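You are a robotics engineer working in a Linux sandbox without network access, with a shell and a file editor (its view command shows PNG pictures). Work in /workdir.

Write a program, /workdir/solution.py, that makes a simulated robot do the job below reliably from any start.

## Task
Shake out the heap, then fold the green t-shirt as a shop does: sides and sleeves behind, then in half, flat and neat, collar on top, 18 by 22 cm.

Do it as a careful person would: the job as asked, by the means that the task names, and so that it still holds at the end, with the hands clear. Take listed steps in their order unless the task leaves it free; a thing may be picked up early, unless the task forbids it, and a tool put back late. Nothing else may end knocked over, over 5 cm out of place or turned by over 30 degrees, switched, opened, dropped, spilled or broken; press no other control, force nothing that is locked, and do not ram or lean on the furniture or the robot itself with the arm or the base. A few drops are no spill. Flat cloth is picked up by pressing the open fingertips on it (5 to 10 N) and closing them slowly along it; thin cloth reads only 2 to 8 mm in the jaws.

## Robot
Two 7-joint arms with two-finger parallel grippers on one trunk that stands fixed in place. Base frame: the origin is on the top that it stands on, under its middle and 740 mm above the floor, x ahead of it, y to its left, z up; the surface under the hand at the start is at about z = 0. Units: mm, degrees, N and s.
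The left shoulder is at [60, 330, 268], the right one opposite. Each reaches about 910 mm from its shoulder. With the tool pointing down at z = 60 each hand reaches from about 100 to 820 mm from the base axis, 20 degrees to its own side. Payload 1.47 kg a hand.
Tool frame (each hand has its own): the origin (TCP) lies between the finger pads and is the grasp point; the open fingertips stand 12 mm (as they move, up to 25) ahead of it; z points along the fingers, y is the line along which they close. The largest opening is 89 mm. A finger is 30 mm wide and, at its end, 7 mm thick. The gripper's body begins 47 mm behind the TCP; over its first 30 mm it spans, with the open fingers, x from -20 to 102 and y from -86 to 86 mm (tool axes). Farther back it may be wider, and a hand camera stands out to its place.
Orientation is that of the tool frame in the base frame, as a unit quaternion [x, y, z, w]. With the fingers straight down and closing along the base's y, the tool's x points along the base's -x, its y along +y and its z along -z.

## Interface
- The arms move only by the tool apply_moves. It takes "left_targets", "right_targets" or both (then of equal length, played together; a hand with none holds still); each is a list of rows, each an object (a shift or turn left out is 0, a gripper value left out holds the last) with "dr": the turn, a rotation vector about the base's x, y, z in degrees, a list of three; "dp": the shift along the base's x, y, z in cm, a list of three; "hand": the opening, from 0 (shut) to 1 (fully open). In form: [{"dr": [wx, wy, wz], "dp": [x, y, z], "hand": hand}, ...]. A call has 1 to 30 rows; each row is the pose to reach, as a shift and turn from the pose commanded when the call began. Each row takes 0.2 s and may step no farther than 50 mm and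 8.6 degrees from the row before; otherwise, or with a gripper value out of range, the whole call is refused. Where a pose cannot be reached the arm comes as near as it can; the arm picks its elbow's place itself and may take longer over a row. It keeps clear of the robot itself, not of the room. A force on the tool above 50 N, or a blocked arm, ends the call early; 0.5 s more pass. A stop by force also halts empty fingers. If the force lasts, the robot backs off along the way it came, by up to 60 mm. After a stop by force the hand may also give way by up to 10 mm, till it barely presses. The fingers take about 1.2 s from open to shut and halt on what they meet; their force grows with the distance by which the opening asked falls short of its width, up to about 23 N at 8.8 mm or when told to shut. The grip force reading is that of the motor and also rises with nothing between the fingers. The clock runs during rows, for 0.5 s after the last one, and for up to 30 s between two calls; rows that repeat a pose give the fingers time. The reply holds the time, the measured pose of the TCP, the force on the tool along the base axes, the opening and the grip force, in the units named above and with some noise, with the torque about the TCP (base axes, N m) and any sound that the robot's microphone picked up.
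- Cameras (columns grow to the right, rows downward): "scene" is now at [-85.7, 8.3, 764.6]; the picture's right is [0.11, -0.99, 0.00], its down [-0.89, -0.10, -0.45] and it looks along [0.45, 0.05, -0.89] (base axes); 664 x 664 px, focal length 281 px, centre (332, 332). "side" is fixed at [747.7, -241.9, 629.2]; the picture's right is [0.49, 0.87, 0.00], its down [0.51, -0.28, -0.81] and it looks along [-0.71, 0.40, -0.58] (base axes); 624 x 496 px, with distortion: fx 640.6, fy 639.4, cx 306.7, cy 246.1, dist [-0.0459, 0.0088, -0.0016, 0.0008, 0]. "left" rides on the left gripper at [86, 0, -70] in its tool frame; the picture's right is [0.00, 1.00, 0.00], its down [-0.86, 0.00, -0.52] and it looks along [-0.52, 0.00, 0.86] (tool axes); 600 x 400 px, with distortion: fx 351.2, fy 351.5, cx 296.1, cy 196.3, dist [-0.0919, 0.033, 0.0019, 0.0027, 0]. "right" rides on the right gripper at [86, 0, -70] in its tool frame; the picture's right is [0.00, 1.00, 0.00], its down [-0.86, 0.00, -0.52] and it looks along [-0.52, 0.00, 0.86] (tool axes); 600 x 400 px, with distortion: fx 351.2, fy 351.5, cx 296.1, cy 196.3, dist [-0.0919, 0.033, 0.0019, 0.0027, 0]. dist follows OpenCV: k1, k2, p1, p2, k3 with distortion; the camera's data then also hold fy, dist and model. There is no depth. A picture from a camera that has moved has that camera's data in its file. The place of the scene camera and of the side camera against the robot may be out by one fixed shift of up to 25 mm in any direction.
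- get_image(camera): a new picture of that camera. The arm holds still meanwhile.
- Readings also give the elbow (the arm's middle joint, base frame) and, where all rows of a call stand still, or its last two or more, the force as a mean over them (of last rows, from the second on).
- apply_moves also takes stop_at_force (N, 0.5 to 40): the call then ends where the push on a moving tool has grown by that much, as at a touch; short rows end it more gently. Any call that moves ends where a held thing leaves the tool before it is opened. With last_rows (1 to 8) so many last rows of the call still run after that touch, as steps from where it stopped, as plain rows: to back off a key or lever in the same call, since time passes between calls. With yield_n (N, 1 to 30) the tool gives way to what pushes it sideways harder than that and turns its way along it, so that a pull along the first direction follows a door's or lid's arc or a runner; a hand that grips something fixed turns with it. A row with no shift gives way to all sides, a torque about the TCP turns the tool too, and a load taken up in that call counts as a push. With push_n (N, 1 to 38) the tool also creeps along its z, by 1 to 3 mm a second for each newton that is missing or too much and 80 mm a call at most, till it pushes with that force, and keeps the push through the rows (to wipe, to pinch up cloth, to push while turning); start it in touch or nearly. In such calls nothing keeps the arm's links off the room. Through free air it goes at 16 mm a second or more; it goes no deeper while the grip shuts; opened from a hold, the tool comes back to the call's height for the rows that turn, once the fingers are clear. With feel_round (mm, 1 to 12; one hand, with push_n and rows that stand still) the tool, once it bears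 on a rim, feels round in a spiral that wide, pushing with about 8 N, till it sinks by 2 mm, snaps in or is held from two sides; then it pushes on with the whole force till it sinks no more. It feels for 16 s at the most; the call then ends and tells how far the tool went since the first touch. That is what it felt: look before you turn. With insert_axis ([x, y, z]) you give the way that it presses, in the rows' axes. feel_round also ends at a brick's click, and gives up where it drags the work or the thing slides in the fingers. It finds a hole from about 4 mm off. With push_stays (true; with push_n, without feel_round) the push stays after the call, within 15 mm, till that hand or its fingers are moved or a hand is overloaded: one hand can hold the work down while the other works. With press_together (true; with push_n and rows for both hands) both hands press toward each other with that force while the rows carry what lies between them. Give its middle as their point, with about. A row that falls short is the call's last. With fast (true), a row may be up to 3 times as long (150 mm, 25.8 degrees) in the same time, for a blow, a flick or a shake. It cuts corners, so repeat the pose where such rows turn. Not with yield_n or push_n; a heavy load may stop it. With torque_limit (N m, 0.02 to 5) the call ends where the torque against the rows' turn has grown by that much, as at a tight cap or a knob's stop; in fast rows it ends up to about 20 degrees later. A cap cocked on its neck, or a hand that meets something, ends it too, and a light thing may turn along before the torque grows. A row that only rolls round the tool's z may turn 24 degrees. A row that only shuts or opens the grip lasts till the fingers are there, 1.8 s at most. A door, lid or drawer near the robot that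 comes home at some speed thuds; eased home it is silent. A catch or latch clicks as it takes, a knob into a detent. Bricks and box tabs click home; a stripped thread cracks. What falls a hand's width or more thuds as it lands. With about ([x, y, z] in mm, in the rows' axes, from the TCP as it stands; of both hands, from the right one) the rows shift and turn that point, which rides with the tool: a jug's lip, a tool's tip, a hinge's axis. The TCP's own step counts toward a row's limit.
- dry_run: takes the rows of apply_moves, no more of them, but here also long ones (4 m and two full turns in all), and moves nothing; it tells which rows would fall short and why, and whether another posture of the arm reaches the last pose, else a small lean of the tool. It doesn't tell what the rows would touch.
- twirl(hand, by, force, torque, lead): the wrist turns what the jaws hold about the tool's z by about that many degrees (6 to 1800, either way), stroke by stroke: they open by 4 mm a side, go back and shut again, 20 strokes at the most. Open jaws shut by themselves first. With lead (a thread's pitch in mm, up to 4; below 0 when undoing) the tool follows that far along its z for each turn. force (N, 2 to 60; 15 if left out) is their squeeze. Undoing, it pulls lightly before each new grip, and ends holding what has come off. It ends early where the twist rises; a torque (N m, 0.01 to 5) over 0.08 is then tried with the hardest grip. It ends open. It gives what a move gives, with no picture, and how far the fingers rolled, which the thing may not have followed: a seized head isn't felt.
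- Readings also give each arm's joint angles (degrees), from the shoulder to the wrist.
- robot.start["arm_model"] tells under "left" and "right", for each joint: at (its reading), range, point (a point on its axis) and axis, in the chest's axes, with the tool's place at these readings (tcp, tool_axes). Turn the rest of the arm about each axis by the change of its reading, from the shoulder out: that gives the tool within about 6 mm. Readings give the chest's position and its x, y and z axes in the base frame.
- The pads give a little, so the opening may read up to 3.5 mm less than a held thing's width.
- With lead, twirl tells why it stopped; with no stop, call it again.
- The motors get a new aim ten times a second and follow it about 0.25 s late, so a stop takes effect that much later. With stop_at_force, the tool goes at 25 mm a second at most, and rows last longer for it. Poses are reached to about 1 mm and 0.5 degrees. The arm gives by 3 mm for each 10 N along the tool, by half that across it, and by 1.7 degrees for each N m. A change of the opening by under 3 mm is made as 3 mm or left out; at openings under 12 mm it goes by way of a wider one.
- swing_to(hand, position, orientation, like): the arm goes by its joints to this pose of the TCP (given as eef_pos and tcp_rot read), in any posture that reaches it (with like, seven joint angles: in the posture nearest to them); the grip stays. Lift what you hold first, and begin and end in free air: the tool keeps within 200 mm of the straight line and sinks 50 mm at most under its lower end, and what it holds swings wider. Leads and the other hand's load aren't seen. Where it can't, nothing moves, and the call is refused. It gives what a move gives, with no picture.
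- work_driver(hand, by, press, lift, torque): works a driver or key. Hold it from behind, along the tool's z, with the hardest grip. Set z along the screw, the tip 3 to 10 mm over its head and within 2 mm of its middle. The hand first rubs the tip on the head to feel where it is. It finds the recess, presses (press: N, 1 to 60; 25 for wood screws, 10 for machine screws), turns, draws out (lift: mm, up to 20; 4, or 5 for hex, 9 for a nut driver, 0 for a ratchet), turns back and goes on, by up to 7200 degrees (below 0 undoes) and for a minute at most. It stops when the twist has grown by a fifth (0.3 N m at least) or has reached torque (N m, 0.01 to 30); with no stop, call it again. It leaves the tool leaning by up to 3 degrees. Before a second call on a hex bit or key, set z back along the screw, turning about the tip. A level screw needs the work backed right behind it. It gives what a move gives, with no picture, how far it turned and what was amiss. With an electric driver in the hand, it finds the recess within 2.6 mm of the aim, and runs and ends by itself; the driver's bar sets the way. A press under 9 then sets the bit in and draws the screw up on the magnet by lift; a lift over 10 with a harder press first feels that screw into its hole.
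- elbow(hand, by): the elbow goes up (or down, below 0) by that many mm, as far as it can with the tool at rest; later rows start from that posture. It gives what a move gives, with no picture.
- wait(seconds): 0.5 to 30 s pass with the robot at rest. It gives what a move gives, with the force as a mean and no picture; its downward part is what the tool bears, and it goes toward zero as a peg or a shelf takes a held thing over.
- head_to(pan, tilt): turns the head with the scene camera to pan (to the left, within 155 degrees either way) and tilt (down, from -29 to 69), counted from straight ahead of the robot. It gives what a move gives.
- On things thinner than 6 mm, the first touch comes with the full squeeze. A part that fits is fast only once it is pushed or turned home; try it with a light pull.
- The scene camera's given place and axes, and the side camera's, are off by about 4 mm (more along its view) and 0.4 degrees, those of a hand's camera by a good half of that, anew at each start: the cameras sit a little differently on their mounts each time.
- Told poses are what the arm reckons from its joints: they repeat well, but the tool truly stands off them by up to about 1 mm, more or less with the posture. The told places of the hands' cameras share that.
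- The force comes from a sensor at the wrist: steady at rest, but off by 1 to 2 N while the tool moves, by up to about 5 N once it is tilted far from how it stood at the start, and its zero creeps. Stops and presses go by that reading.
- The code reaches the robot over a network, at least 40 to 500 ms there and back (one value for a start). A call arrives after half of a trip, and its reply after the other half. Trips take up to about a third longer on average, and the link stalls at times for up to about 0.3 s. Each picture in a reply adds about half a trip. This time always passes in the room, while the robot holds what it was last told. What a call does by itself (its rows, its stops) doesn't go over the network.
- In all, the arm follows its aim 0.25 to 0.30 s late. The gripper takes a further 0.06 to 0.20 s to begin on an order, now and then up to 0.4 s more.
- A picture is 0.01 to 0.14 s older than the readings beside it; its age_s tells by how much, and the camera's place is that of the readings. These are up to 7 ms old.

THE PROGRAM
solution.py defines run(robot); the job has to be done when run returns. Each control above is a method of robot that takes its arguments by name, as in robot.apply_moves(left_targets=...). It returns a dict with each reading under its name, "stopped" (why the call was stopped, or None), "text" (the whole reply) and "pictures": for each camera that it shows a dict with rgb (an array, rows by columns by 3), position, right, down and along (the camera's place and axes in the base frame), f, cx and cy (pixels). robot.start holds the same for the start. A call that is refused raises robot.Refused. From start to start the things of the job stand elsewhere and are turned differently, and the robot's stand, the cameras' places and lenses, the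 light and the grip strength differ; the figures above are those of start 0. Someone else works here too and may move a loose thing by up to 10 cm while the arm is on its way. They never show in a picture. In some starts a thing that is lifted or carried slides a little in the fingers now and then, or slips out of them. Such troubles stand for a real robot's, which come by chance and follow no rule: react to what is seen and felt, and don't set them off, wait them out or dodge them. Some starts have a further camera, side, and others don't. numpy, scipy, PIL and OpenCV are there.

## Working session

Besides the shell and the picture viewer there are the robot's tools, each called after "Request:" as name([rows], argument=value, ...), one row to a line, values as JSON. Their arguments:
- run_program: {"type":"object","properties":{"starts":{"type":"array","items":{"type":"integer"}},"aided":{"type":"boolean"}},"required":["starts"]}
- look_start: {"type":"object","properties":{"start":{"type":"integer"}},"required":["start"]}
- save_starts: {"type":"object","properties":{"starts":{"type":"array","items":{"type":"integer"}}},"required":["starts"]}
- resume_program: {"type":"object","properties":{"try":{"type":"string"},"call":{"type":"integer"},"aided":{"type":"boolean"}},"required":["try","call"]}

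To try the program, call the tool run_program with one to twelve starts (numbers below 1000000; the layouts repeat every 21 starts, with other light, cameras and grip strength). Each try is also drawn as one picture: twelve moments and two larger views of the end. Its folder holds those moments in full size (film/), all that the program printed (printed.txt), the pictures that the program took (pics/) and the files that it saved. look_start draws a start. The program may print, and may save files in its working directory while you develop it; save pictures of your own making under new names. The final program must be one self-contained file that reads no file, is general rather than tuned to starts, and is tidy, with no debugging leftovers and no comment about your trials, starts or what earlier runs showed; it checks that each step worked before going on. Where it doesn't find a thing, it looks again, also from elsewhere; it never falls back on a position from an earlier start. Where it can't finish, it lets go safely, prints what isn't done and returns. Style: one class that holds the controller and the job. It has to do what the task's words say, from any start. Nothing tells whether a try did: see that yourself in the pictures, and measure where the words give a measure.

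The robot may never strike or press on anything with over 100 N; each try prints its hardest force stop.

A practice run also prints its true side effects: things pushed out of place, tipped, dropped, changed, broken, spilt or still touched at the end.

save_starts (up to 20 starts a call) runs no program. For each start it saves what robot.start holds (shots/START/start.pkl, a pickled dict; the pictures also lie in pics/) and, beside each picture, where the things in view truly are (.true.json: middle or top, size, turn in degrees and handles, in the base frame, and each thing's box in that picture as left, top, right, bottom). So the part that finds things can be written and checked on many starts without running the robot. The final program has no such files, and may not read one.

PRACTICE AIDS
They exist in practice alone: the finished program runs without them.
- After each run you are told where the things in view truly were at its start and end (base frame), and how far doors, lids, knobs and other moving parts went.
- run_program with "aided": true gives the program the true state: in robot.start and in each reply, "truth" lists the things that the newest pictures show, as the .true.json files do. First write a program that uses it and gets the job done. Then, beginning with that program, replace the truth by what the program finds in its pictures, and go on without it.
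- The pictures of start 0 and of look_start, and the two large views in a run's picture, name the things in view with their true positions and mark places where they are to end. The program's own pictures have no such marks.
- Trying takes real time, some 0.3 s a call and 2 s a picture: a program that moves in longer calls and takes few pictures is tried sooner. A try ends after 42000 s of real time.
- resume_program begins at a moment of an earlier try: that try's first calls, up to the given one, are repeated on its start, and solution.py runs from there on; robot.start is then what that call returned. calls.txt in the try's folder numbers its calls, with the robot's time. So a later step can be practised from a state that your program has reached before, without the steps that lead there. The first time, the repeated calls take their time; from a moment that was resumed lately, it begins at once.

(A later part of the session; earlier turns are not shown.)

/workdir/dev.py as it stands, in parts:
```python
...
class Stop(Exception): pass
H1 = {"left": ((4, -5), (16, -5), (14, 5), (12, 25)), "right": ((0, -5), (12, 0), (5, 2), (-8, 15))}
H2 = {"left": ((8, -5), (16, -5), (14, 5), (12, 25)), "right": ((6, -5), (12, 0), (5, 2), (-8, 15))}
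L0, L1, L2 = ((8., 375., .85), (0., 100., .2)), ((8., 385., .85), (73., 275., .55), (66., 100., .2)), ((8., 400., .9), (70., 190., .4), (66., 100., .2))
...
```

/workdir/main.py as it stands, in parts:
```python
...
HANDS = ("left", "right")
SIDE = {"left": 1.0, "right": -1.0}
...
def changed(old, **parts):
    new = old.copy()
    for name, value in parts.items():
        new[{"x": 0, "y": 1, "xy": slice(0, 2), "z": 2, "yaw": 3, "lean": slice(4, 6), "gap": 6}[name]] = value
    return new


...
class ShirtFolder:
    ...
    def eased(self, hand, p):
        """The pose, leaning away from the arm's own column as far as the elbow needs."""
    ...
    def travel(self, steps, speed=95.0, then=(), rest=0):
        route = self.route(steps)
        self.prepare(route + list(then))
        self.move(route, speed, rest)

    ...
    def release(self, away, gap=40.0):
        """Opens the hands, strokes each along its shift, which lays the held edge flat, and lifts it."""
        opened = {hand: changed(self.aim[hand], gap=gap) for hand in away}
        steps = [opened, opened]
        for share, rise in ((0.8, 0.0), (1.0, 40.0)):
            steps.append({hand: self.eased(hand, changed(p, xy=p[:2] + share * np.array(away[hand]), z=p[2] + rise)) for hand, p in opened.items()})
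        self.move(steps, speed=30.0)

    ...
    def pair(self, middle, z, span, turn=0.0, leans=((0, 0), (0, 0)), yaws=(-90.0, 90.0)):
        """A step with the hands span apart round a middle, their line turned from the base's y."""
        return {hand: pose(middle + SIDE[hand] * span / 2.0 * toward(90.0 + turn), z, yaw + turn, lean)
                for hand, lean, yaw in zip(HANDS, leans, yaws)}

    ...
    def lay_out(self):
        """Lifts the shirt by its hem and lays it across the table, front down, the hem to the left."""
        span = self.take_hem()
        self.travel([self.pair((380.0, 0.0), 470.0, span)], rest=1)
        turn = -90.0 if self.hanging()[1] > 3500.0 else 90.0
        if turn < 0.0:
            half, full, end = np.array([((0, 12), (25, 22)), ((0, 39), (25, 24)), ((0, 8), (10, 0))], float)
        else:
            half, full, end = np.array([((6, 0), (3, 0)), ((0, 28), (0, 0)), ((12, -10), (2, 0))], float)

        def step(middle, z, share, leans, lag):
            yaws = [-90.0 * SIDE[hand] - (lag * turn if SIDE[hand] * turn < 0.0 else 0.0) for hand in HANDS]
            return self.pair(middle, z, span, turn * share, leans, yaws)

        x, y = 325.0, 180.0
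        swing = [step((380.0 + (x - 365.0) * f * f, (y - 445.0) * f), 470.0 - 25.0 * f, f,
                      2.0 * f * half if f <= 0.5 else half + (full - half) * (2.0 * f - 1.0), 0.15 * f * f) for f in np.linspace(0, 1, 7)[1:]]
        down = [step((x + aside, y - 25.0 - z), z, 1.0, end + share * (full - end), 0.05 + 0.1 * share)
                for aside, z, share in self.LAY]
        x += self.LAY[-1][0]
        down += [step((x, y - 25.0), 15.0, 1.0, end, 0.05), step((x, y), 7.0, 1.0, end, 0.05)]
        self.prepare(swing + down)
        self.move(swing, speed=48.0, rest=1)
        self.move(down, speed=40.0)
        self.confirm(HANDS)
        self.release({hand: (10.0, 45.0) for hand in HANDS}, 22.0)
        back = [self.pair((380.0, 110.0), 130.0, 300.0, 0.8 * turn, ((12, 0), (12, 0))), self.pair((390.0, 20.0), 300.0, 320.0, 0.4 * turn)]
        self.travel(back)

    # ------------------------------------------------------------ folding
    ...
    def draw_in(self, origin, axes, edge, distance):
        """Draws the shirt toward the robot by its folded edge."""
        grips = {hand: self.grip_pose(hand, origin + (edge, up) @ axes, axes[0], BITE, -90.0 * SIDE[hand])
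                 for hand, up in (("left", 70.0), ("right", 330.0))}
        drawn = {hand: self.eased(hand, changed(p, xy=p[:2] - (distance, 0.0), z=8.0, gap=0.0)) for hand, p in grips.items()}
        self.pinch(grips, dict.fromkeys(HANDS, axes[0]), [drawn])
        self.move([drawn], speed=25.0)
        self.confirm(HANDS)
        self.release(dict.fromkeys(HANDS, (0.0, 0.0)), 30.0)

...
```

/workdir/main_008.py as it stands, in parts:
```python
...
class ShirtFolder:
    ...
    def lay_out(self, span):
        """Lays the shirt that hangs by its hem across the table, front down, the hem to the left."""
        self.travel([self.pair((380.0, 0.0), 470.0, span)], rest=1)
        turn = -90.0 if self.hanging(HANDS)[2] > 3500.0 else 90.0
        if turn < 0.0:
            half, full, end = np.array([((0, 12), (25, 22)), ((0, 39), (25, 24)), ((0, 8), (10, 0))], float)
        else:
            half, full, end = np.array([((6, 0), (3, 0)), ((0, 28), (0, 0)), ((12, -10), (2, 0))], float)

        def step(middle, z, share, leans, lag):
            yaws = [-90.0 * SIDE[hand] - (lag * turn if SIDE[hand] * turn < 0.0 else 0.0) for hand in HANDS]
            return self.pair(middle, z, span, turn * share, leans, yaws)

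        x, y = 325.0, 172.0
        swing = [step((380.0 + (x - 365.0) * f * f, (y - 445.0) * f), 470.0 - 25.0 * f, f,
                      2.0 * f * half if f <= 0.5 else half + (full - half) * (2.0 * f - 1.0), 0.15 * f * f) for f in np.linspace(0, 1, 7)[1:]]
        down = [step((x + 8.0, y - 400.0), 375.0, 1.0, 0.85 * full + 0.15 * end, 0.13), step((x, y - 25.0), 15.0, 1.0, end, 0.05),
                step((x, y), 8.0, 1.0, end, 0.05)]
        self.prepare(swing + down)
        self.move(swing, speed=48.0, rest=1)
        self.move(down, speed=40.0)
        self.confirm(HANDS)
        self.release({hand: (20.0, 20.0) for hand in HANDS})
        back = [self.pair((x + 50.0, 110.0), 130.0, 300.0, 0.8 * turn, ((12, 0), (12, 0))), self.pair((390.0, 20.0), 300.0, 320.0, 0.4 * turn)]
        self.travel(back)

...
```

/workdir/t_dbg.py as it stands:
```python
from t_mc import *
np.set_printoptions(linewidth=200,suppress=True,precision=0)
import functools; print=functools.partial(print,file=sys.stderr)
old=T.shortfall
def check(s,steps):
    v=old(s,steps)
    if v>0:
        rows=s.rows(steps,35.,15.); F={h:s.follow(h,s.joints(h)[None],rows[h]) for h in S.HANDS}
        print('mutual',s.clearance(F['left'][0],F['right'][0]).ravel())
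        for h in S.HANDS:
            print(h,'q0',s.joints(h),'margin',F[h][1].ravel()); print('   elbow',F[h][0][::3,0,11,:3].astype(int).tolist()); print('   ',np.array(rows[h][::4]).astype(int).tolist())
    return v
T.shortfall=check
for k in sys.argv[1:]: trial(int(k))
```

```bash
cd /workdir; python t_dbg.py 0 2>&1 | cut -c1-330 | head -30
```

```text
mutual [58. 58. 58. 59. 48. 44. 40.]
left q0 [ 11.  -6.  29. 160.   4.  41.  35.] margin [40. 40. 40. 37. 37. 40. 40.]
   elbow [[69, 302, 564], [63, 304, 564], [10, 316, 561]]
    [[250, 180, 7, 0, 12, -10, 0], [258, 216, 7, 0, 12, -10, 22]]
right q0 [  37.   63.   19.   54.  -17.   67. -122.] margin [ 16.  16.  16.  12.  -2. -14. -29.]
   elbow [[275, -144, 355], [271, -126, 319], [254, -105, 255]]
    [[532, 179, 7, 175, 2, 0, 0], [540, 215, 7, 175, 2, 0, 22]]
mutual [58. 58. 58. 59. 48. 44. 40.]
left q0 [ 11.  -6.  29. 160.   4.  41.  35.] margin [40. 40. 40. 37. 37. 40. 40.]
   elbow [[69, 302, 564], [63, 304, 564], [10, 316, 561]]
    [[250, 180, 7, 0, 12, -10, 0], [258, 216, 7, 0, 12, -10, 22]]
right q0 [  37.   63.   19.   54.  -17.   67. -122.] margin [ 16.  16.  16.  12.  -2. -14. -29.]
   elbow [[275, -144, 355], [271, -126, 319], [254, -105, 255]]
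    [[532, 179, 7, 175, 2, 0, 0], [540, 215, 7, 175, 2, 0, 22]]
mutual [ 59.  46.  37.  35.  39.  50.  42.  24.  10.   1.  -2.   3.  15.  31.  38.  49.  61.  70.  82.  73.  66.  61.  61.  56.  54.  53.  55.  60.  69.  81.  96. 108. 122. 135. 148. 155. 163. 173. 185.
 201.]
left q0 [ 12. -15.  28. 159.   8.  51.  32.] margin [40. 36. 37. 37. 37. 37. 37. 37. 37. 37. 37. 37. 38. 38. 38. 38. 37. 37. 37. 37. 37. 37. 37. 37. 37. 37. 37. 37. 37. 37. 37. 37. 37. 37. 37. 37. 37. 37. 37. 37.]
   elbow [[23, 312, 563], [-2, 320, 559], [-7, 321, 557], [-9, 322, 557], [1, 321, 560], [23, 318, 563], [56, 315, 565], [56, 315, 565], [56, 315, 565], [56, 315, 565], [56, 315, 565], [56, 315, 565], [56, 315, 565], [56, 315, 565]]
    [[250, 180, 47, 0, 12, -10, 40], [298, 178, 129, 0, 9, -8, 40], [340, 175, 213, 0, 7, -5, 33], [376, 173, 300, 0, 4, -3, 20], [412, 171, 386, 0, 1, -1, 6], [430, 170, 430, 0, 0, 0, 0], [430, 170, 430, 0, 0, 0, 0], [430, 170, 430, 0, 0, 0, 0], [430, 170, 430, 0, 0, 0, 0], [430, 170, 430, 0, 0, 0, 0]]
right q0 [  38.   61.   19.   52.  -16.   71. -122.] margin [17. 17. 17. 17. 17. 17. 17. 17. 17. 17. 17. 17. 17. 17. 17. 17. 17. 17. 17. 20. 23. 26. 29. 31. 29. 33. 37. 40. 40. 40. 40. 36. 37. 37. 37. 38. 38. 38. 38. 35.]
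   elbow [[271, -146, 369], [271, -146, 369], [271, -146, 369], [271, -146, 369], [271, -146, 369], [271, -146, 369], [271, -146, 369], [255, -184, 439], [228, -214, 484], [188, -244, 523], [148, -272, 546], [112, -297, 559], [83, -317, 564], [62, -329, 565]]
    [[532, 179, 47, 175, 2, 0, 40], [532, 179, 47, 175, 2, 0, 40], [532, 179, 47, 175, 2, 0, 40], [532, 179, 47, 175, 2, 0, 40], [532, 179, 47, 175, 2, 0, 40], [532, 144, 88, 157, 1, 0, 40], [532, 74, 170, 122, 1, 0, 40], [504, 9, 239, 90, 1, 0, 29], [477, -55, 308, 57, 0, 0, 18], [450, -121, 378, 24, 0, 0, 8]]
mutual [52. 59. 65. 71. 78. 85. 93. 87. 83. 81. 82. 85. 90. 93. 99.]
left q0 [ -20.   19.   30.  124.   -3.   38. -165.] margin [13. 19. 23. 16. 10.  4. -2. 10. 22. 33. 40. 40. 40. 40. 40.]
   elbow [[201, 353, 529], [198, 336, 531], [208, 323, 525], [158, 316, 548], [113, 310, 560]]
    [[542, 225, 47, -175, 0, 8, 22], [529, 179, 102, -166, 8, 2, 7], [513, 154, 172, -153, 9, 0, 0], [493, 151, 257, -135, 3, 0, 0]]
right q0 [ 37.  43.  38.  92. -19.  57.  79.] margin [22. 26. 29. 32. 36. 40. 39. 40. 39. 37. 34. 33. 33. 36. 38.]
   elbow [[225, -166, 453], [201, -234, 512], [114, -283, 557], [-9, -285, 554], [-60, -301, 538]]
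    [[260, 225, 47, 0, 10, 0, 22], [244, 117, 102, 12, 11, 0, 7], [251, 20, 172, 27, 9, 0, 0], [281, -66, 257, 45, 3, 0, 0]]
mutual [52. 59. 65. 71. 78. 85. 93. 87. 83. 81. 82. 85. 90. 93. 99.]
```

```bash
cd /workdir; python - <<'EOF'
s=open('main.py').read()
def rep(a,b):
    global s
    assert s.count(a)==1,a
    s=s.replace(a,b)
rep("((0, 8), (10, 0))], float)","((0, 8), (4, 0))], float)")
rep("((12, -10), (2, 0))], float)","((0, 0), (-14, 0))], float)")
rep("step((x, y), 7.0, 1.0, end, 0.05)]","step((x, y), 8.0, 1.0, end, 0.05)]")
rep("self.release({hand: (10.0, 45.0) for hand in HANDS}, 22.0)","self.release(dict.fromkeys(HANDS, (0.0, 30.0)), 22.0)")
rep('''        back = [self.pair((380.0, 110.0), 130.0, 300.0, 0.8 * turn, ((12, 0), (12, 0))), self.pair((390.0, 20.0), 300.0, 320.0, 0.4 * turn)]
        self.travel(back)
''','''        self.travel([step((400.0, 110.0), 130.0, 0.8, ((6, 0), (6, 0)), 0.25), self.pair((390.0, 20.0), 300.0, 320.0, 0.4 * turn)])
''')
open('main.py','w').write(s)
EOF
cat main.py dev.py > solution.py; (python t_mc.py 0 6 > mc1.txt 2>&1 & python t_mc.py 6 12 > mc2.txt 2>&1; wait); cat mc1.txt mc2.txt | cut -c1-400
```

```text
0 505.0 t 196 calls 87 {'miss': 2, 'room': -6, 'arms': 36} ready 1 the arms have too little room for a move ['fold_in_half', 'fold_in_half', 'pinch', 'travel'] {'left': [430, 170, 430, 0, 0, 0, 0], 'right': [305, -170, 100, 181, 8, 0, 26]}
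1 455.0 t 189 calls 85 {'miss': 10, 'room': -14, 'arms': 17} ready 1 ok
2 505.0 t 169 calls 75 {'miss': 2, 'room': -4, 'arms': 49} ready 1 the arms have too little room for a move ['fold_in_half', 'fold_in_half', 'pinch', 'travel'] {'left': [430, 170, 430, 0, 0, 0, 0], 'right': [305, -170, 100, 182, 8, 0, 26]}
3 505.0 t 155 calls 69 {'miss': 2, 'room': -4, 'arms': 22} ready 1 ok
4 500.0 t 206 calls 91 {'miss': 2, 'room': -6, 'arms': 18} ready 1 ok
5 500.0 t 230 calls 103 {'miss': 2, 'room': 5, 'arms': 49} ready 1 the arms have too little room for a move ['fold_in_half', 'fold_in_half', 'pinch', 'travel'] {'left': [430, 170, 430, 0, 0, 0, 0], 'right': [300, -170, 100, 178, 8, 0, 32]}
6 455.0 t 207 calls 92 {'miss': 2, 'room': -9, 'arms': 17} ready 1 the arms have too little room for a move ['fold_in_half', 'fold_in_half', 'pinch', 'travel'] {'left': [430, 170, 430, 0, 0, 0, 0], 'right': [302, -170, 100, 179, 8, 0, 26]}
7 505.0 t 167 calls 75 {'miss': 2, 'room': -2, 'arms': 22} ready 1 ok
8 500.0 t 168 calls 75 {'miss': 2, 'room': -8, 'arms': 36} ready 1 the arms have too little room for a move ['fold_in_half', 'fold_in_half', 'pinch', 'travel'] {'left': [430, 170, 430, 0, 0, 0, 0], 'right': [302, -170, 100, 178, 8, 0, 26]}
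9 455.0 t 209 calls 93 {'miss': 2, 'room': -5, 'arms': 19} ready 1 ok
10 505.0 t 195 calls 89 {'miss': 2, 'room': -5, 'arms': 18} ready 1 ok
11 435.0 t 180 calls 82 {'miss': 2, 'room': 5, 'arms': 12} ready 1 the arms have too little room for a move ['fold_in_half', 'fold_in_half', 'pinch', 'travel'] {'left': [430, 170, 430, 0, 0, 0, 0], 'right': [303, -170, 100, 180, 8, 0, 32]}
```

```bash
cd /workdir; cat t_lean.py; python t_dbg.py 2 2>&1 | cut -c1-300 | head -8
```

```text
import numpy as np, itertools, solution as S
from fakebot import Fake
f=S.ShirtFolder(Fake(0))
def family(hand,p):
    q=np.array([[0.0,-10,20,90,3,100,20]]); a=f.look_pose(hand); q,_=f.solve(hand,q,a)
    for t in np.linspace(0,1,9)[1:]: q,m=f.solve(hand,q,a+(p-a)*t)
    ch=[np.tile(q,(2,1))]
    for _ in range(12): ch.append(f.solve(hand,ch[-1],p,swivel=np.array([7.,-7.]))[0])
    Q=np.vstack(ch); Q,m=f.solve(hand,Q,p); b,mg=f.follow(hand,Q,[p]); ok=(m<3)&(mg[0]>8)
    return b[0][ok],mg[0][ok]
def best(L,R):
    (a,ma),(b,mb)=L,R
    if not len(a) or not len(b): return -99
    return f.clearance(a[:,None],b[None]).max()
if __name__=='__main__':
  for y,z,lys,lyr in ((185,24,(15,30),(0,15,30)),(-215,3,(-6,0),(-6,0))):
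   for half in (56,67):
    print('y',y,'half',half)
    Ls={(lx,ly):family('left',S.pose((320+half,y),z,0,(lx,ly))) for lx in (0,6,12,20) for ly in lys}
    Rs={(lx,ly):family('right',S.pose((320-half,y),z,180,(lx,ly))) for lx in (-16,-8,0,6) for ly in lyr}
    print('          ',*['%8s'%str(k).replace(' ','') for k in Rs])
    for k,L in Ls.items(): print('%10s'%str(k),*['%8.0f'%best(L,R) for R in Rs.values()])
mutual [262. 240. 219. 198. 179. 160. 143. 127. 113. 102.  94.  90.  83.  79.  75.  71.  71.  70.  63.  54.  44.  24.   3.]
left q0 [ -4. -11.  23.  90.   4. 100.  19.] margin [40. 37. 37. 37. 37. 37. 37. 37. 37. 37. 37. 37. 36. 38. 36. 33. 31. 29. 27. 26. 24. 21. 17.]
   elbow [[55, 308, 564], [73, 305, 564], [106, 300, 560], [151, 289, 548], [198, 269, 524], [239, 236, 486], [267, 192, 432], [246, 162, 429]]
    [[430, 170, 430, 0, 0, 0, 0], [434, 98, 361, 0, 3, 0, 5], [439, 27, 292, 1, 6, 0, 11], [444, -43, 223, 1, 9, 0, 17], [449, -114, 154, 2, 12, 0, 23], [416, -177, 80, 2, 9, -2, 26]]
right q0 [  23.  -20.    7.  154.    8.   53. -158.] margin [21. 21. 21. 21. 21. 21. 21. 21. 21. 21. 21. 21. 21. 21. 21. 21. 21. 21. 21. 15. 10.  8.  8.]
   elbow [[9, -344, 561], [9, -344, 561], [9, -344, 561], [9, -344, 561], [9, -344, 561], [9, -344, 561], [9, -344, 561], [-11, -356, 555]]
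    [[304, -170, 100, 182, 8, 0, 26], [304, -170, 100, 182, 8, 0, 26], [304, -170, 100, 182, 8, 0, 26], [304, -170, 100, 182, 8, 0, 26], [304, -170, 100, 182, 8, 0, 26], [287, -188, 70, 182, 4, -2, 26]]
mutual [262. 240. 219. 198. 179. 160. 143. 127. 113. 102.  94.  90.  83.  79.  75.  71.  71.  70.  63.  54.  44.  24.   3.]
```

```bash
cd /workdir; python t_lean.py
```

```text
y 185 half 56
            (-16,0) (-16,15) (-16,30)   (-8,0)  (-8,15)  (-8,30)    (0,0)   (0,15)   (0,30)    (6,0)   (6,15)   (6,30)
   (0, 15)       31       17      -99        0      -14      -99      -24      -49      -99      -34      -74      -99
   (0, 30)       60       33      -99       35       -0      -99       12      -36      -99        0      -61      -99
   (6, 15)       54       41      -99       24        8      -99       -7      -29      -99      -25      -56      -99
   (6, 30)       76       44      -99       56       19      -99       32      -11      -99       17      -37      -99
  (12, 15)       77       44      -99       55       31      -99       24        1      -99        3      -26      -99
  (12, 30)       78       44      -99       75       40      -99       54       10      -99       37      -12      -99
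  (20, 15)       80       43      -99       77       61      -99       55       28      -99       34        7      -99
  (20, 30)       80       42      -99       78       68      -99       75       36      -99       61       15      -99
y 185 half 67
            (-16,0) (-16,15) (-16,30)   (-8,0)  (-8,15)  (-8,30)    (0,0)   (0,15)   (0,30)    (6,0)   (6,15)   (6,30)
   (0, 15)       48       35      -99       17        2      -99      -13      -31      -99      -31      -58      -99
   (0, 30)       76       35      -99       48       16      -99       25      -15      -99        9      -42      -99
   (6, 15)       76       35      -99       45       24      -99       14       -6      -99       -7      -34      -99
   (6, 30)       82       35      -99       72       36      -99       47        6      -99       30      -16      -99
  (12, 15)       82       35      -99       70       48      -99       41       16      -99       18       -4      -99
  (12, 30)       82       35      -99       91       57      -99       67       26      -99       50        6      -99
  (20, 15)       82       34      -99       92       60      -99       70       46      -99       50       23      -99
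  (20, 30)       82       33      -99       92       59      -99       91       53      -99       73       31      -99
y -215 half 56
           (-16,-6)  (-16,0)  (-8,-6)   (-8,0)   (0,-6)    (0,0)   (6,-6)    (6,0)
   (0, -6)      -99      -99      -99       44       15       11      -13      -17
    (0, 0)      -99      -99      -99       43       20       15       -8      -13
   (6, -6)      -99      -99      -99       55       39       35       13        7
    (6, 0)      -99      -99      -99       55       40       39       20       14
  (12, -6)      -99      -99      -99       66       51       51       38       30
   (12, 0)      -99      -99      -99       66       51       51       40       37
  (20, -6)      -99      -99      -99       77       66       66       54       55
   (20, 0)      -99      -99      -99       77       66       66       55       54
y -215 half 67
           (-16,-6)  (-16,0)  (-8,-6)   (-8,0)   (0,-6)    (0,0)   (6,-6)    (6,0)
   (0, -6)      -99      -99      -99      -99       36       32        8        4
    (0, 0)      -99      -99      -99      -99       41       37       13        9
   (6, -6)      -99      -99      -99      -99       61       55       34       27
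    (6, 0)      -99      -99      -99      -99       62       61       41       35
  (12, -6)      -99      -99      -99      -99       73       73       58       49
   (12, 0)      -99      -99      -99      -99       73       73       62       57
  (20, -6)      -99      -99      -99      -99       88       88       76       76
   (20, 0)      -99      -99      -99      -99       88       88       77       76
```

```bash
cd /workdir; sed -i 's/H1 = {"left": ((4, -5)/H1 = {"left": ((9, -5)/; s/"right": ((6, -5), (12, 0), (5, 2), (-8, 15))}/"right": ((4, -5), (12, 0), (5, 2), (-8, 15))}/' dev.py; cat main.py dev.py > solution.py; (python t_mc.py 0 9 > mc1.txt 2>&1 & python t_mc.py 9 18 > mc2.txt 2>&1; wait); cat mc1.txt mc2.txt | cut -c1-400; python t_mc.py 1 2 v | cut -c1-200
```

```text
Traceback (most recent call last):
  File "/workdir/solution.py", line 862, in run
    act()
    ~~~^^
  File "/workdir/t_mc.py", line 50, in fold_in_half
    super().fold_in_half(); s.shape=s.O+np.array([(-90,0),(90,0),(90,220),(-90,220)])@s.A; s.folded=True
    ~~~~~~~~~~~~~~~~~~~~^^
  File "/workdir/solution.py", line 840, in fold_in_half
    self.move(steps[2:], speed=30.0)
    ~~~~~~~~~^^^^^^^^^^^^^^^^^^^^^^^
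  File "/workdir/solution.py", line 253, in move
    raise Trouble("the arms have too little room for a move")
solution.Trouble: the arms have too little room for a move

During handling of the above exception, another exception occurred:

Traceback (most recent call last):
  File "/workdir/solution.py", line 390, in put_down
    self.travel([over, {hand: changed(p, z=60.0) for hand, p in over.items()}], speed=60.0)
    ~~~~~~~~~~~^^^^^^^^^^^^^^^^^^^^^^^^^^^^^^^^^^^^^^^^^^^^^^^^^^^^^^^^^^^^^^^^^^^^^^^^^^^^
  File "/workdir/solution.py", line 298, in travel
    self.move(route, speed, rest)
    ~~~~~~~~~^^^^^^^^^^^^^^^^^^^^
  File "/workdir/solution.py", line 253, in move
    raise Trouble("the arms have too little room for a move")
solution.Trouble: the arms have too little room for a move

During handling of the above exception, another exception occurred:

Traceback (most recent call last):
  File "/workdir/t_mc.py", line 72, in <module>
    for k in range(int(sys.argv[1]),int(sys.argv[2])): trial(k,len(sys.argv)>3)
                                                       ~~~~~^^^^^^^^^^^^^^^^^^^
  File "/workdir/t_mc.py", line 65, in trial
    with contextlib.redirect_stdout(o): f.run()
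                                        ~~~~~^^
  File "/workdir/solution.py", line 866, in run
    self.put_down()
    ~~~~~~~~~~~~~^^
  File "/workdir/t_mc.py", line 54, in put_down
    super().put_down()
    ~~~~~~~~~~~~~~~~^^
  File "/workdir/solution.py", line 395, in put_down
    self.call("apply_moves", **{hand + "_targets": [{"dp": [0.0, 0.0, k * rise[hand] / 30.0], "hand": 0.5} for k in (0, 0, 1, 2, 3)]
    ~~~~~~~~~^^^^^^^^^^^^^^^^^^^^^^^^^^^^^^^^^^^^^^^^^^^^^^^^^^^^^^^^^^^^^^^^^^^^^^^^^^^^^^^^^^^^^^^^^^^^^^^^^^^^^^^^^^^^^^^^^^^^^^^
  File "/workdir/solution.py", line 211, in call
    self.state = getattr(self.robot, name)(**arguments)
                 ~~~~~~~~~~~~~~~~~~~~~~~~~^^^^^^^^^^^^^
  File "/workdir/fakebot.py", line 28, in apply_moves
    tcp=base[h][0]+10*np.array(t[i]['dp']); turn=Rotation.from_rotvec(t[i]['dr'],degrees=True)*base[h][1]
                                                                      ~~~~^^^^^^
KeyError: 'dr'
9 455.0 t 209 calls 93 {'miss': 2, 'room': -7, 'arms': 21} ready 1 ok
10 505.0 t 195 calls 89 {'miss': 2, 'room': -5, 'arms': 20} ready 1 ok
11 435.0 t 162 calls 73 {'miss': 2, 'room': -6, 'arms': 6} ready 1 ok
12 500.0 t 149 calls 66 {'miss': 2, 'room': -11, 'arms': 6} ready 1 ok
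13 505.0 t 197 calls 88 {'miss': 2, 'room': -4, 'arms': 22} ready 1 ok
14 435.0 t 181 calls 80 {'miss': 2, 'room': -9, 'arms': 14} ready 1 the arms have too little room for a move ['fold_far_side', 'draw_in', 'draw_in'] {'left': [127, 122, 0, -86, 0, -4, 0], 'right': [137, -138, 0, 94, 0, 7, 0]}
15 505.0 t 196 calls 88 {'miss': 2, 'room': -2, 'arms': 21} ready 1 ok
16 500.0 t 174 calls 77 {'miss': 2, 'room': -7, 'arms': 20} ready 1 ok
Traceback (most recent call last):
  File "/workdir/solution.py", line 862, in run
    act()
    ~~~^^
  File "/workdir/t_mc.py", line 50, in fold_in_half
    super().fold_in_half(); s.shape=s.O+np.array([(-90,0),(90,0),(90,220),(-90,220)])@s.A; s.folded=True
    ~~~~~~~~~~~~~~~~~~~~^^
  File "/workdir/solution.py", line 840, in fold_in_half
    self.move(steps[2:], speed=30.0)
    ~~~~~~~~~^^^^^^^^^^^^^^^^^^^^^^^
  File "/workdir/solution.py", line 253, in move
    raise Trouble("the arms have too little room for a move")
solution.Trouble: the arms have too little room for a move

During handling of the above exception, another exception occurred:

Traceback (most recent call last):
  File "/workdir/solution.py", line 390, in put_down
    self.travel([over, {hand: changed(p, z=60.0) for hand, p in over.items()}], speed=60.0)
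    ~~~~~~~~~~~^^^^^^^^^^^^^^^^^^^^^^^^^^^^^^^^^^^^^^^^^^^^^^^^^^^^^^^^^^^^^^^^^^^^^^^^^^^^
  File "/workdir/solution.py", line 298, in travel
    self.move(route, speed, rest)
    ~~~~~~~~~^^^^^^^^^^^^^^^^^^^^
  File "/workdir/solution.py", line 253, in move
    raise Trouble("the arms have too little room for a move")
solution.Trouble: the arms have too little room for a move

During handling of the above exception, another exception occurred:

Traceback (most recent call last):
  File "/workdir/t_mc.py", line 72, in <module>
    for k in range(int(sys.argv[1]),int(sys.argv[2])): trial(k,len(sys.argv)>3)
                                                       ~~~~~^^^^^^^^^^^^^^^^^^^
  File "/workdir/t_mc.py", line 65, in trial
    with contextlib.redirect_stdout(o): f.run()
                                        ~~~~~^^
  File "/workdir/solution.py", line 866, in run
    self.put_down()
    ~~~~~~~~~~~~~^^
  File "/workdir/t_mc.py", line 54, in put_down
    super().put_down()
    ~~~~~~~~~~~~~~~~^^
  File "/workdir/solution.py", line 395, in put_down
    self.call("apply_moves", **{hand + "_targets": [{"dp": [0.0, 0.0, k * rise[hand] / 30.0], "hand": 0.5} for k in (0, 0, 1, 2, 3)]
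    ~~~~~~~~~^^^^^^^^^^^^^^^^^^^^^^^^^^^^^^^^^^^^^^^^^^^^^^^^^^^^^^^^^^^^^^^^^^^^^^^^^^^^^^^^^^^^^^^^^^^^^^^^^^^^^^^^^^^^^^^^^^^^^^^
  File "/workdir/solution.py", line 211, in call
    self.state = getattr(self.robot, name)(**arguments)
                 ~~~~~~~~~~~~~~~~~~~~~~~~~^^^^^^^^^^^^^
  File "/workdir/fakebot.py", line 28, in apply_moves
    tcp=base[h][0]+10*np.array(t[i]['dp']); turn=Rotation.from_rotvec(t[i]['dr'],degrees=True)*base[h][1]
                                                                      ~~~~^^^^^^
KeyError: 'dr'
1 455.0 t 189 calls 85 {'miss': 5, 'room': -13, 'arms': 17} ready 1 ok
flat? [0.998 0.066] 1.5 0.0
one side? [227. 178.] [0.998 0.066] 1.5 -91 -92
one side? [227. 178.] [0.998 0.066] 1.5 -91 -92
one side? [163. 178.] [0.998 0.067] 1.2 -92 -93
strip? [183. 426.] 0.96
folded? [182. 222.] 0.98 40364.0
The shirt is folded.
```

```bash
cd /workdir; sed -i "s/t\[i\]\['dr'\]/t[i].get('dr',[0,0,0])/" fakebot.py; python t_dbg.py 0 2>&1 | cut -c1-300 | head -7;  python t_dbg.py 14 2>&1 | cut -c1-300 | head -7
```

```text
mutual [45. 42. 35. 29. 21. 13.  6.  9. 10. 10. 10.  9.]
left q0 [ 41.  58.  28.  66. -20.  70.  68.] margin [13. 17. 21. 25. 29. 31. 33. 37. 40. 40. 40. 40.]
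   elbow [[250, 131, 381], [249, 180, 443], [231, 223, 486], [169, 285, 541]]
    [[383, -216, 1, 1, 9, -5, 0], [382, -144, 97, 1, 13, -5, 0], [380, -46, 151, 1, 15, -1, 0]]
right q0 [  27.  -17.   -0.  177.   14.   18. -168.] margin [18. 11.  7.  7.  9. 13. 19. 30. 40. 40. 40. 40.]
   elbow [[28, -346, 563], [-8, -359, 556], [7, -349, 560], [46, -318, 565]]
    [[271, -219, 0, 181, 0, -5, 0], [270, -146, 97, 181, 8, -1, 0], [268, -49, 151, 181, 9, 0, 0]]
mutual [29. 27. 26.]
left q0 [ 32. -26.  57. 173.  42.  33. -39.] margin [29. 18. -2.]
   elbow [[-51, 347, 543]]
    [[120, 121, 0, -86, 0, -4, 0]]
right q0 [ 37. -23.  44. 175.  27.  32. -40.] margin [37. 27.  8.]
   elbow [[-27, -349, 551]]
    [[137, -138, 0, 93, 0, 6, 0]]
```

```bash
cd /workdir; python - <<'EOF'
s=open('main.py').read()
a='''{hand: self.eased(hand, changed(p, xy=p[:2] - (distance, 0.0), z=8.0, gap=0.0)) for hand, p in grips.items()}'''
assert a in s
s=s.replace(a,'''{hand: changed(p, xy=p[:2] - (distance, 0.0), z=9.0, lean=(10.0, -12.0 * SIDE[hand]), gap=0.0) for hand, p in grips.items()}''')
open('main.py','w').write(s)
s=open('dev.py').read()
s=s.replace('''H1 = {"left": ((9, -5), (16, -5), (14, 5), (12, 25)), "right": ((0, -5), (12, 0), (5, 2), (-8, 15))}''','''H1 = {"left": ((9, -5), (21, -5), (19, 5), (16, 25)), "right": ((0, -5), (10, 0), (3, 2), (-8, 12))}''')
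s=s.replace('''(16, -5), (14, 5), (12, 25)), "right": ((4, -5), (12, 0), (5, 2), (-8, 15))}''','''(17, -5), (15, 5), (13, 25)), "right": ((4, -5), (12, 0), (5, 2), (-8, 12))}''')
open('dev.py','w').write(s)
EOF
cat main.py dev.py > solution.py; (python t_mc.py 0 18 > mc1.txt 2>&1 & python t_mc.py 18 36 > mc2.txt 2>&1; wait); cat mc1.txt mc2.txt | cut -c1-300
```

```text
0 505.0 t 178 calls 78 {'miss': 2, 'room': -4, 'arms': 18} ready 1 ok
1 455.0 t 189 calls 85 {'miss': 10, 'room': -14, 'arms': 9} ready 1 ok
2 505.0 t 153 calls 67 {'miss': 2, 'room': -5, 'arms': 22} ready 1 ok
3 505.0 t 155 calls 69 {'miss': 2, 'room': -1, 'arms': 26} ready 1 ok
4 500.0 t 206 calls 91 {'miss': 2, 'room': -3, 'arms': 21} ready 1 ok
5 500.0 t 206 calls 91 {'miss': 2, 'room': -6, 'arms': 18} ready 1 ok
6 455.0 t 189 calls 83 {'miss': 2, 'room': -14, 'arms': 10} ready 1 ok
7 505.0 t 167 calls 75 {'miss': 2, 'room': -2, 'arms': 22} ready 1 ok
8 500.0 t 150 calls 66 {'miss': 2, 'room': -14, 'arms': 13} ready 1 ok
9 455.0 t 209 calls 93 {'miss': 2, 'room': -5, 'arms': 20} ready 1 ok
10 505.0 t 195 calls 89 {'miss': 2, 'room': -4, 'arms': 20} ready 1 ok
11 435.0 t 156 calls 70 {'miss': 2, 'room': -4, 'arms': 10} ready 1 ok
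12 500.0 t 151 calls 67 {'miss': 2, 'room': -6, 'arms': 26} ready 1 ok
13 505.0 t 197 calls 88 {'miss': 2, 'room': -2, 'arms': 27} ready 1 ok
14 435.0 t 214 calls 95 {'miss': 2, 'room': -7, 'arms': 10} ready 1 ok
15 505.0 t 194 calls 87 {'miss': 2, 'room': 0, 'arms': 24} ready 1 ok
16 500.0 t 176 calls 78 {'miss': 2, 'room': -4, 'arms': 24} ready 1 ok
17 500.0 t 197 calls 89 {'miss': 2, 'room': -3, 'arms': 26} ready 1 ok
18 505.0 t 173 calls 75 {'miss': 2, 'room': -7, 'arms': 24} ready 1 ok
19 500.0 t 172 calls 76 {'miss': 2, 'room': -2, 'arms': 26} ready 1 ok
20 505.0 t 156 calls 69 {'miss': 2, 'room': -7, 'arms': 11} ready 1 ok
21 455.0 t 196 calls 87 {'miss': 2, 'room': -1, 'arms': 20} ready 1 ok
22 505.0 t 170 calls 76 {'miss': 2, 'room': -3, 'arms': 24} ready 1 ok
23 435.0 t 205 calls 93 {'miss': 2, 'room': -10, 'arms': 9} ready 1 ok
24 455.0 t 166 calls 72 {'miss': 2, 'room': -10, 'arms': 10} ready 1 ok
25 500.0 t 146 calls 66 {'miss': 2, 'room': -9, 'arms': 24} ready 1 ok
26 505.0 t 169 calls 74 {'miss': 2, 'room': -9, 'arms': 16} ready 1 ok
27 435.0 t 200 calls 88 {'miss': 4, 'room': -1, 'arms': 32} ready 1 ok
28 500.0 t 197 calls 88 {'miss': 2, 'room': -7, 'arms': 20} ready 1 ok
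29 505.0 t 153 calls 67 {'miss': 2, 'room': -7, 'arms': 22} ready 1 ok
30 435.0 t 141 calls 63 {'miss': 2, 'room': -71, 'arms': 11} ready 3 the arms have too little room for a move ['fold_far_side', 'draw_in', 'draw_in', 'release', 'release'] {'left': [74, 105, 9, -86, 10, -12, 0], 'right': [92, -155, 9, 94, 10, 12, 0]}
31 500.0 t 213 calls 94 {'miss': 2, 'room': -2, 'arms': 24} ready 1 ok
32 505.0 t 151 calls 67 {'miss': 2, 'room': -7, 'arms': 24} ready 1 ok
33 505.0 t 174 calls 78 {'miss': 2, 'room': -1, 'arms': 29} ready 1 ok
34 435.0 t 162 calls 72 {'miss': 2, 'room': -4, 'arms': 10} ready 1 ok
35 435.0 t 193 calls 86 {'miss': 2, 'room': -9, 'arms': 11} ready 1 ok
```

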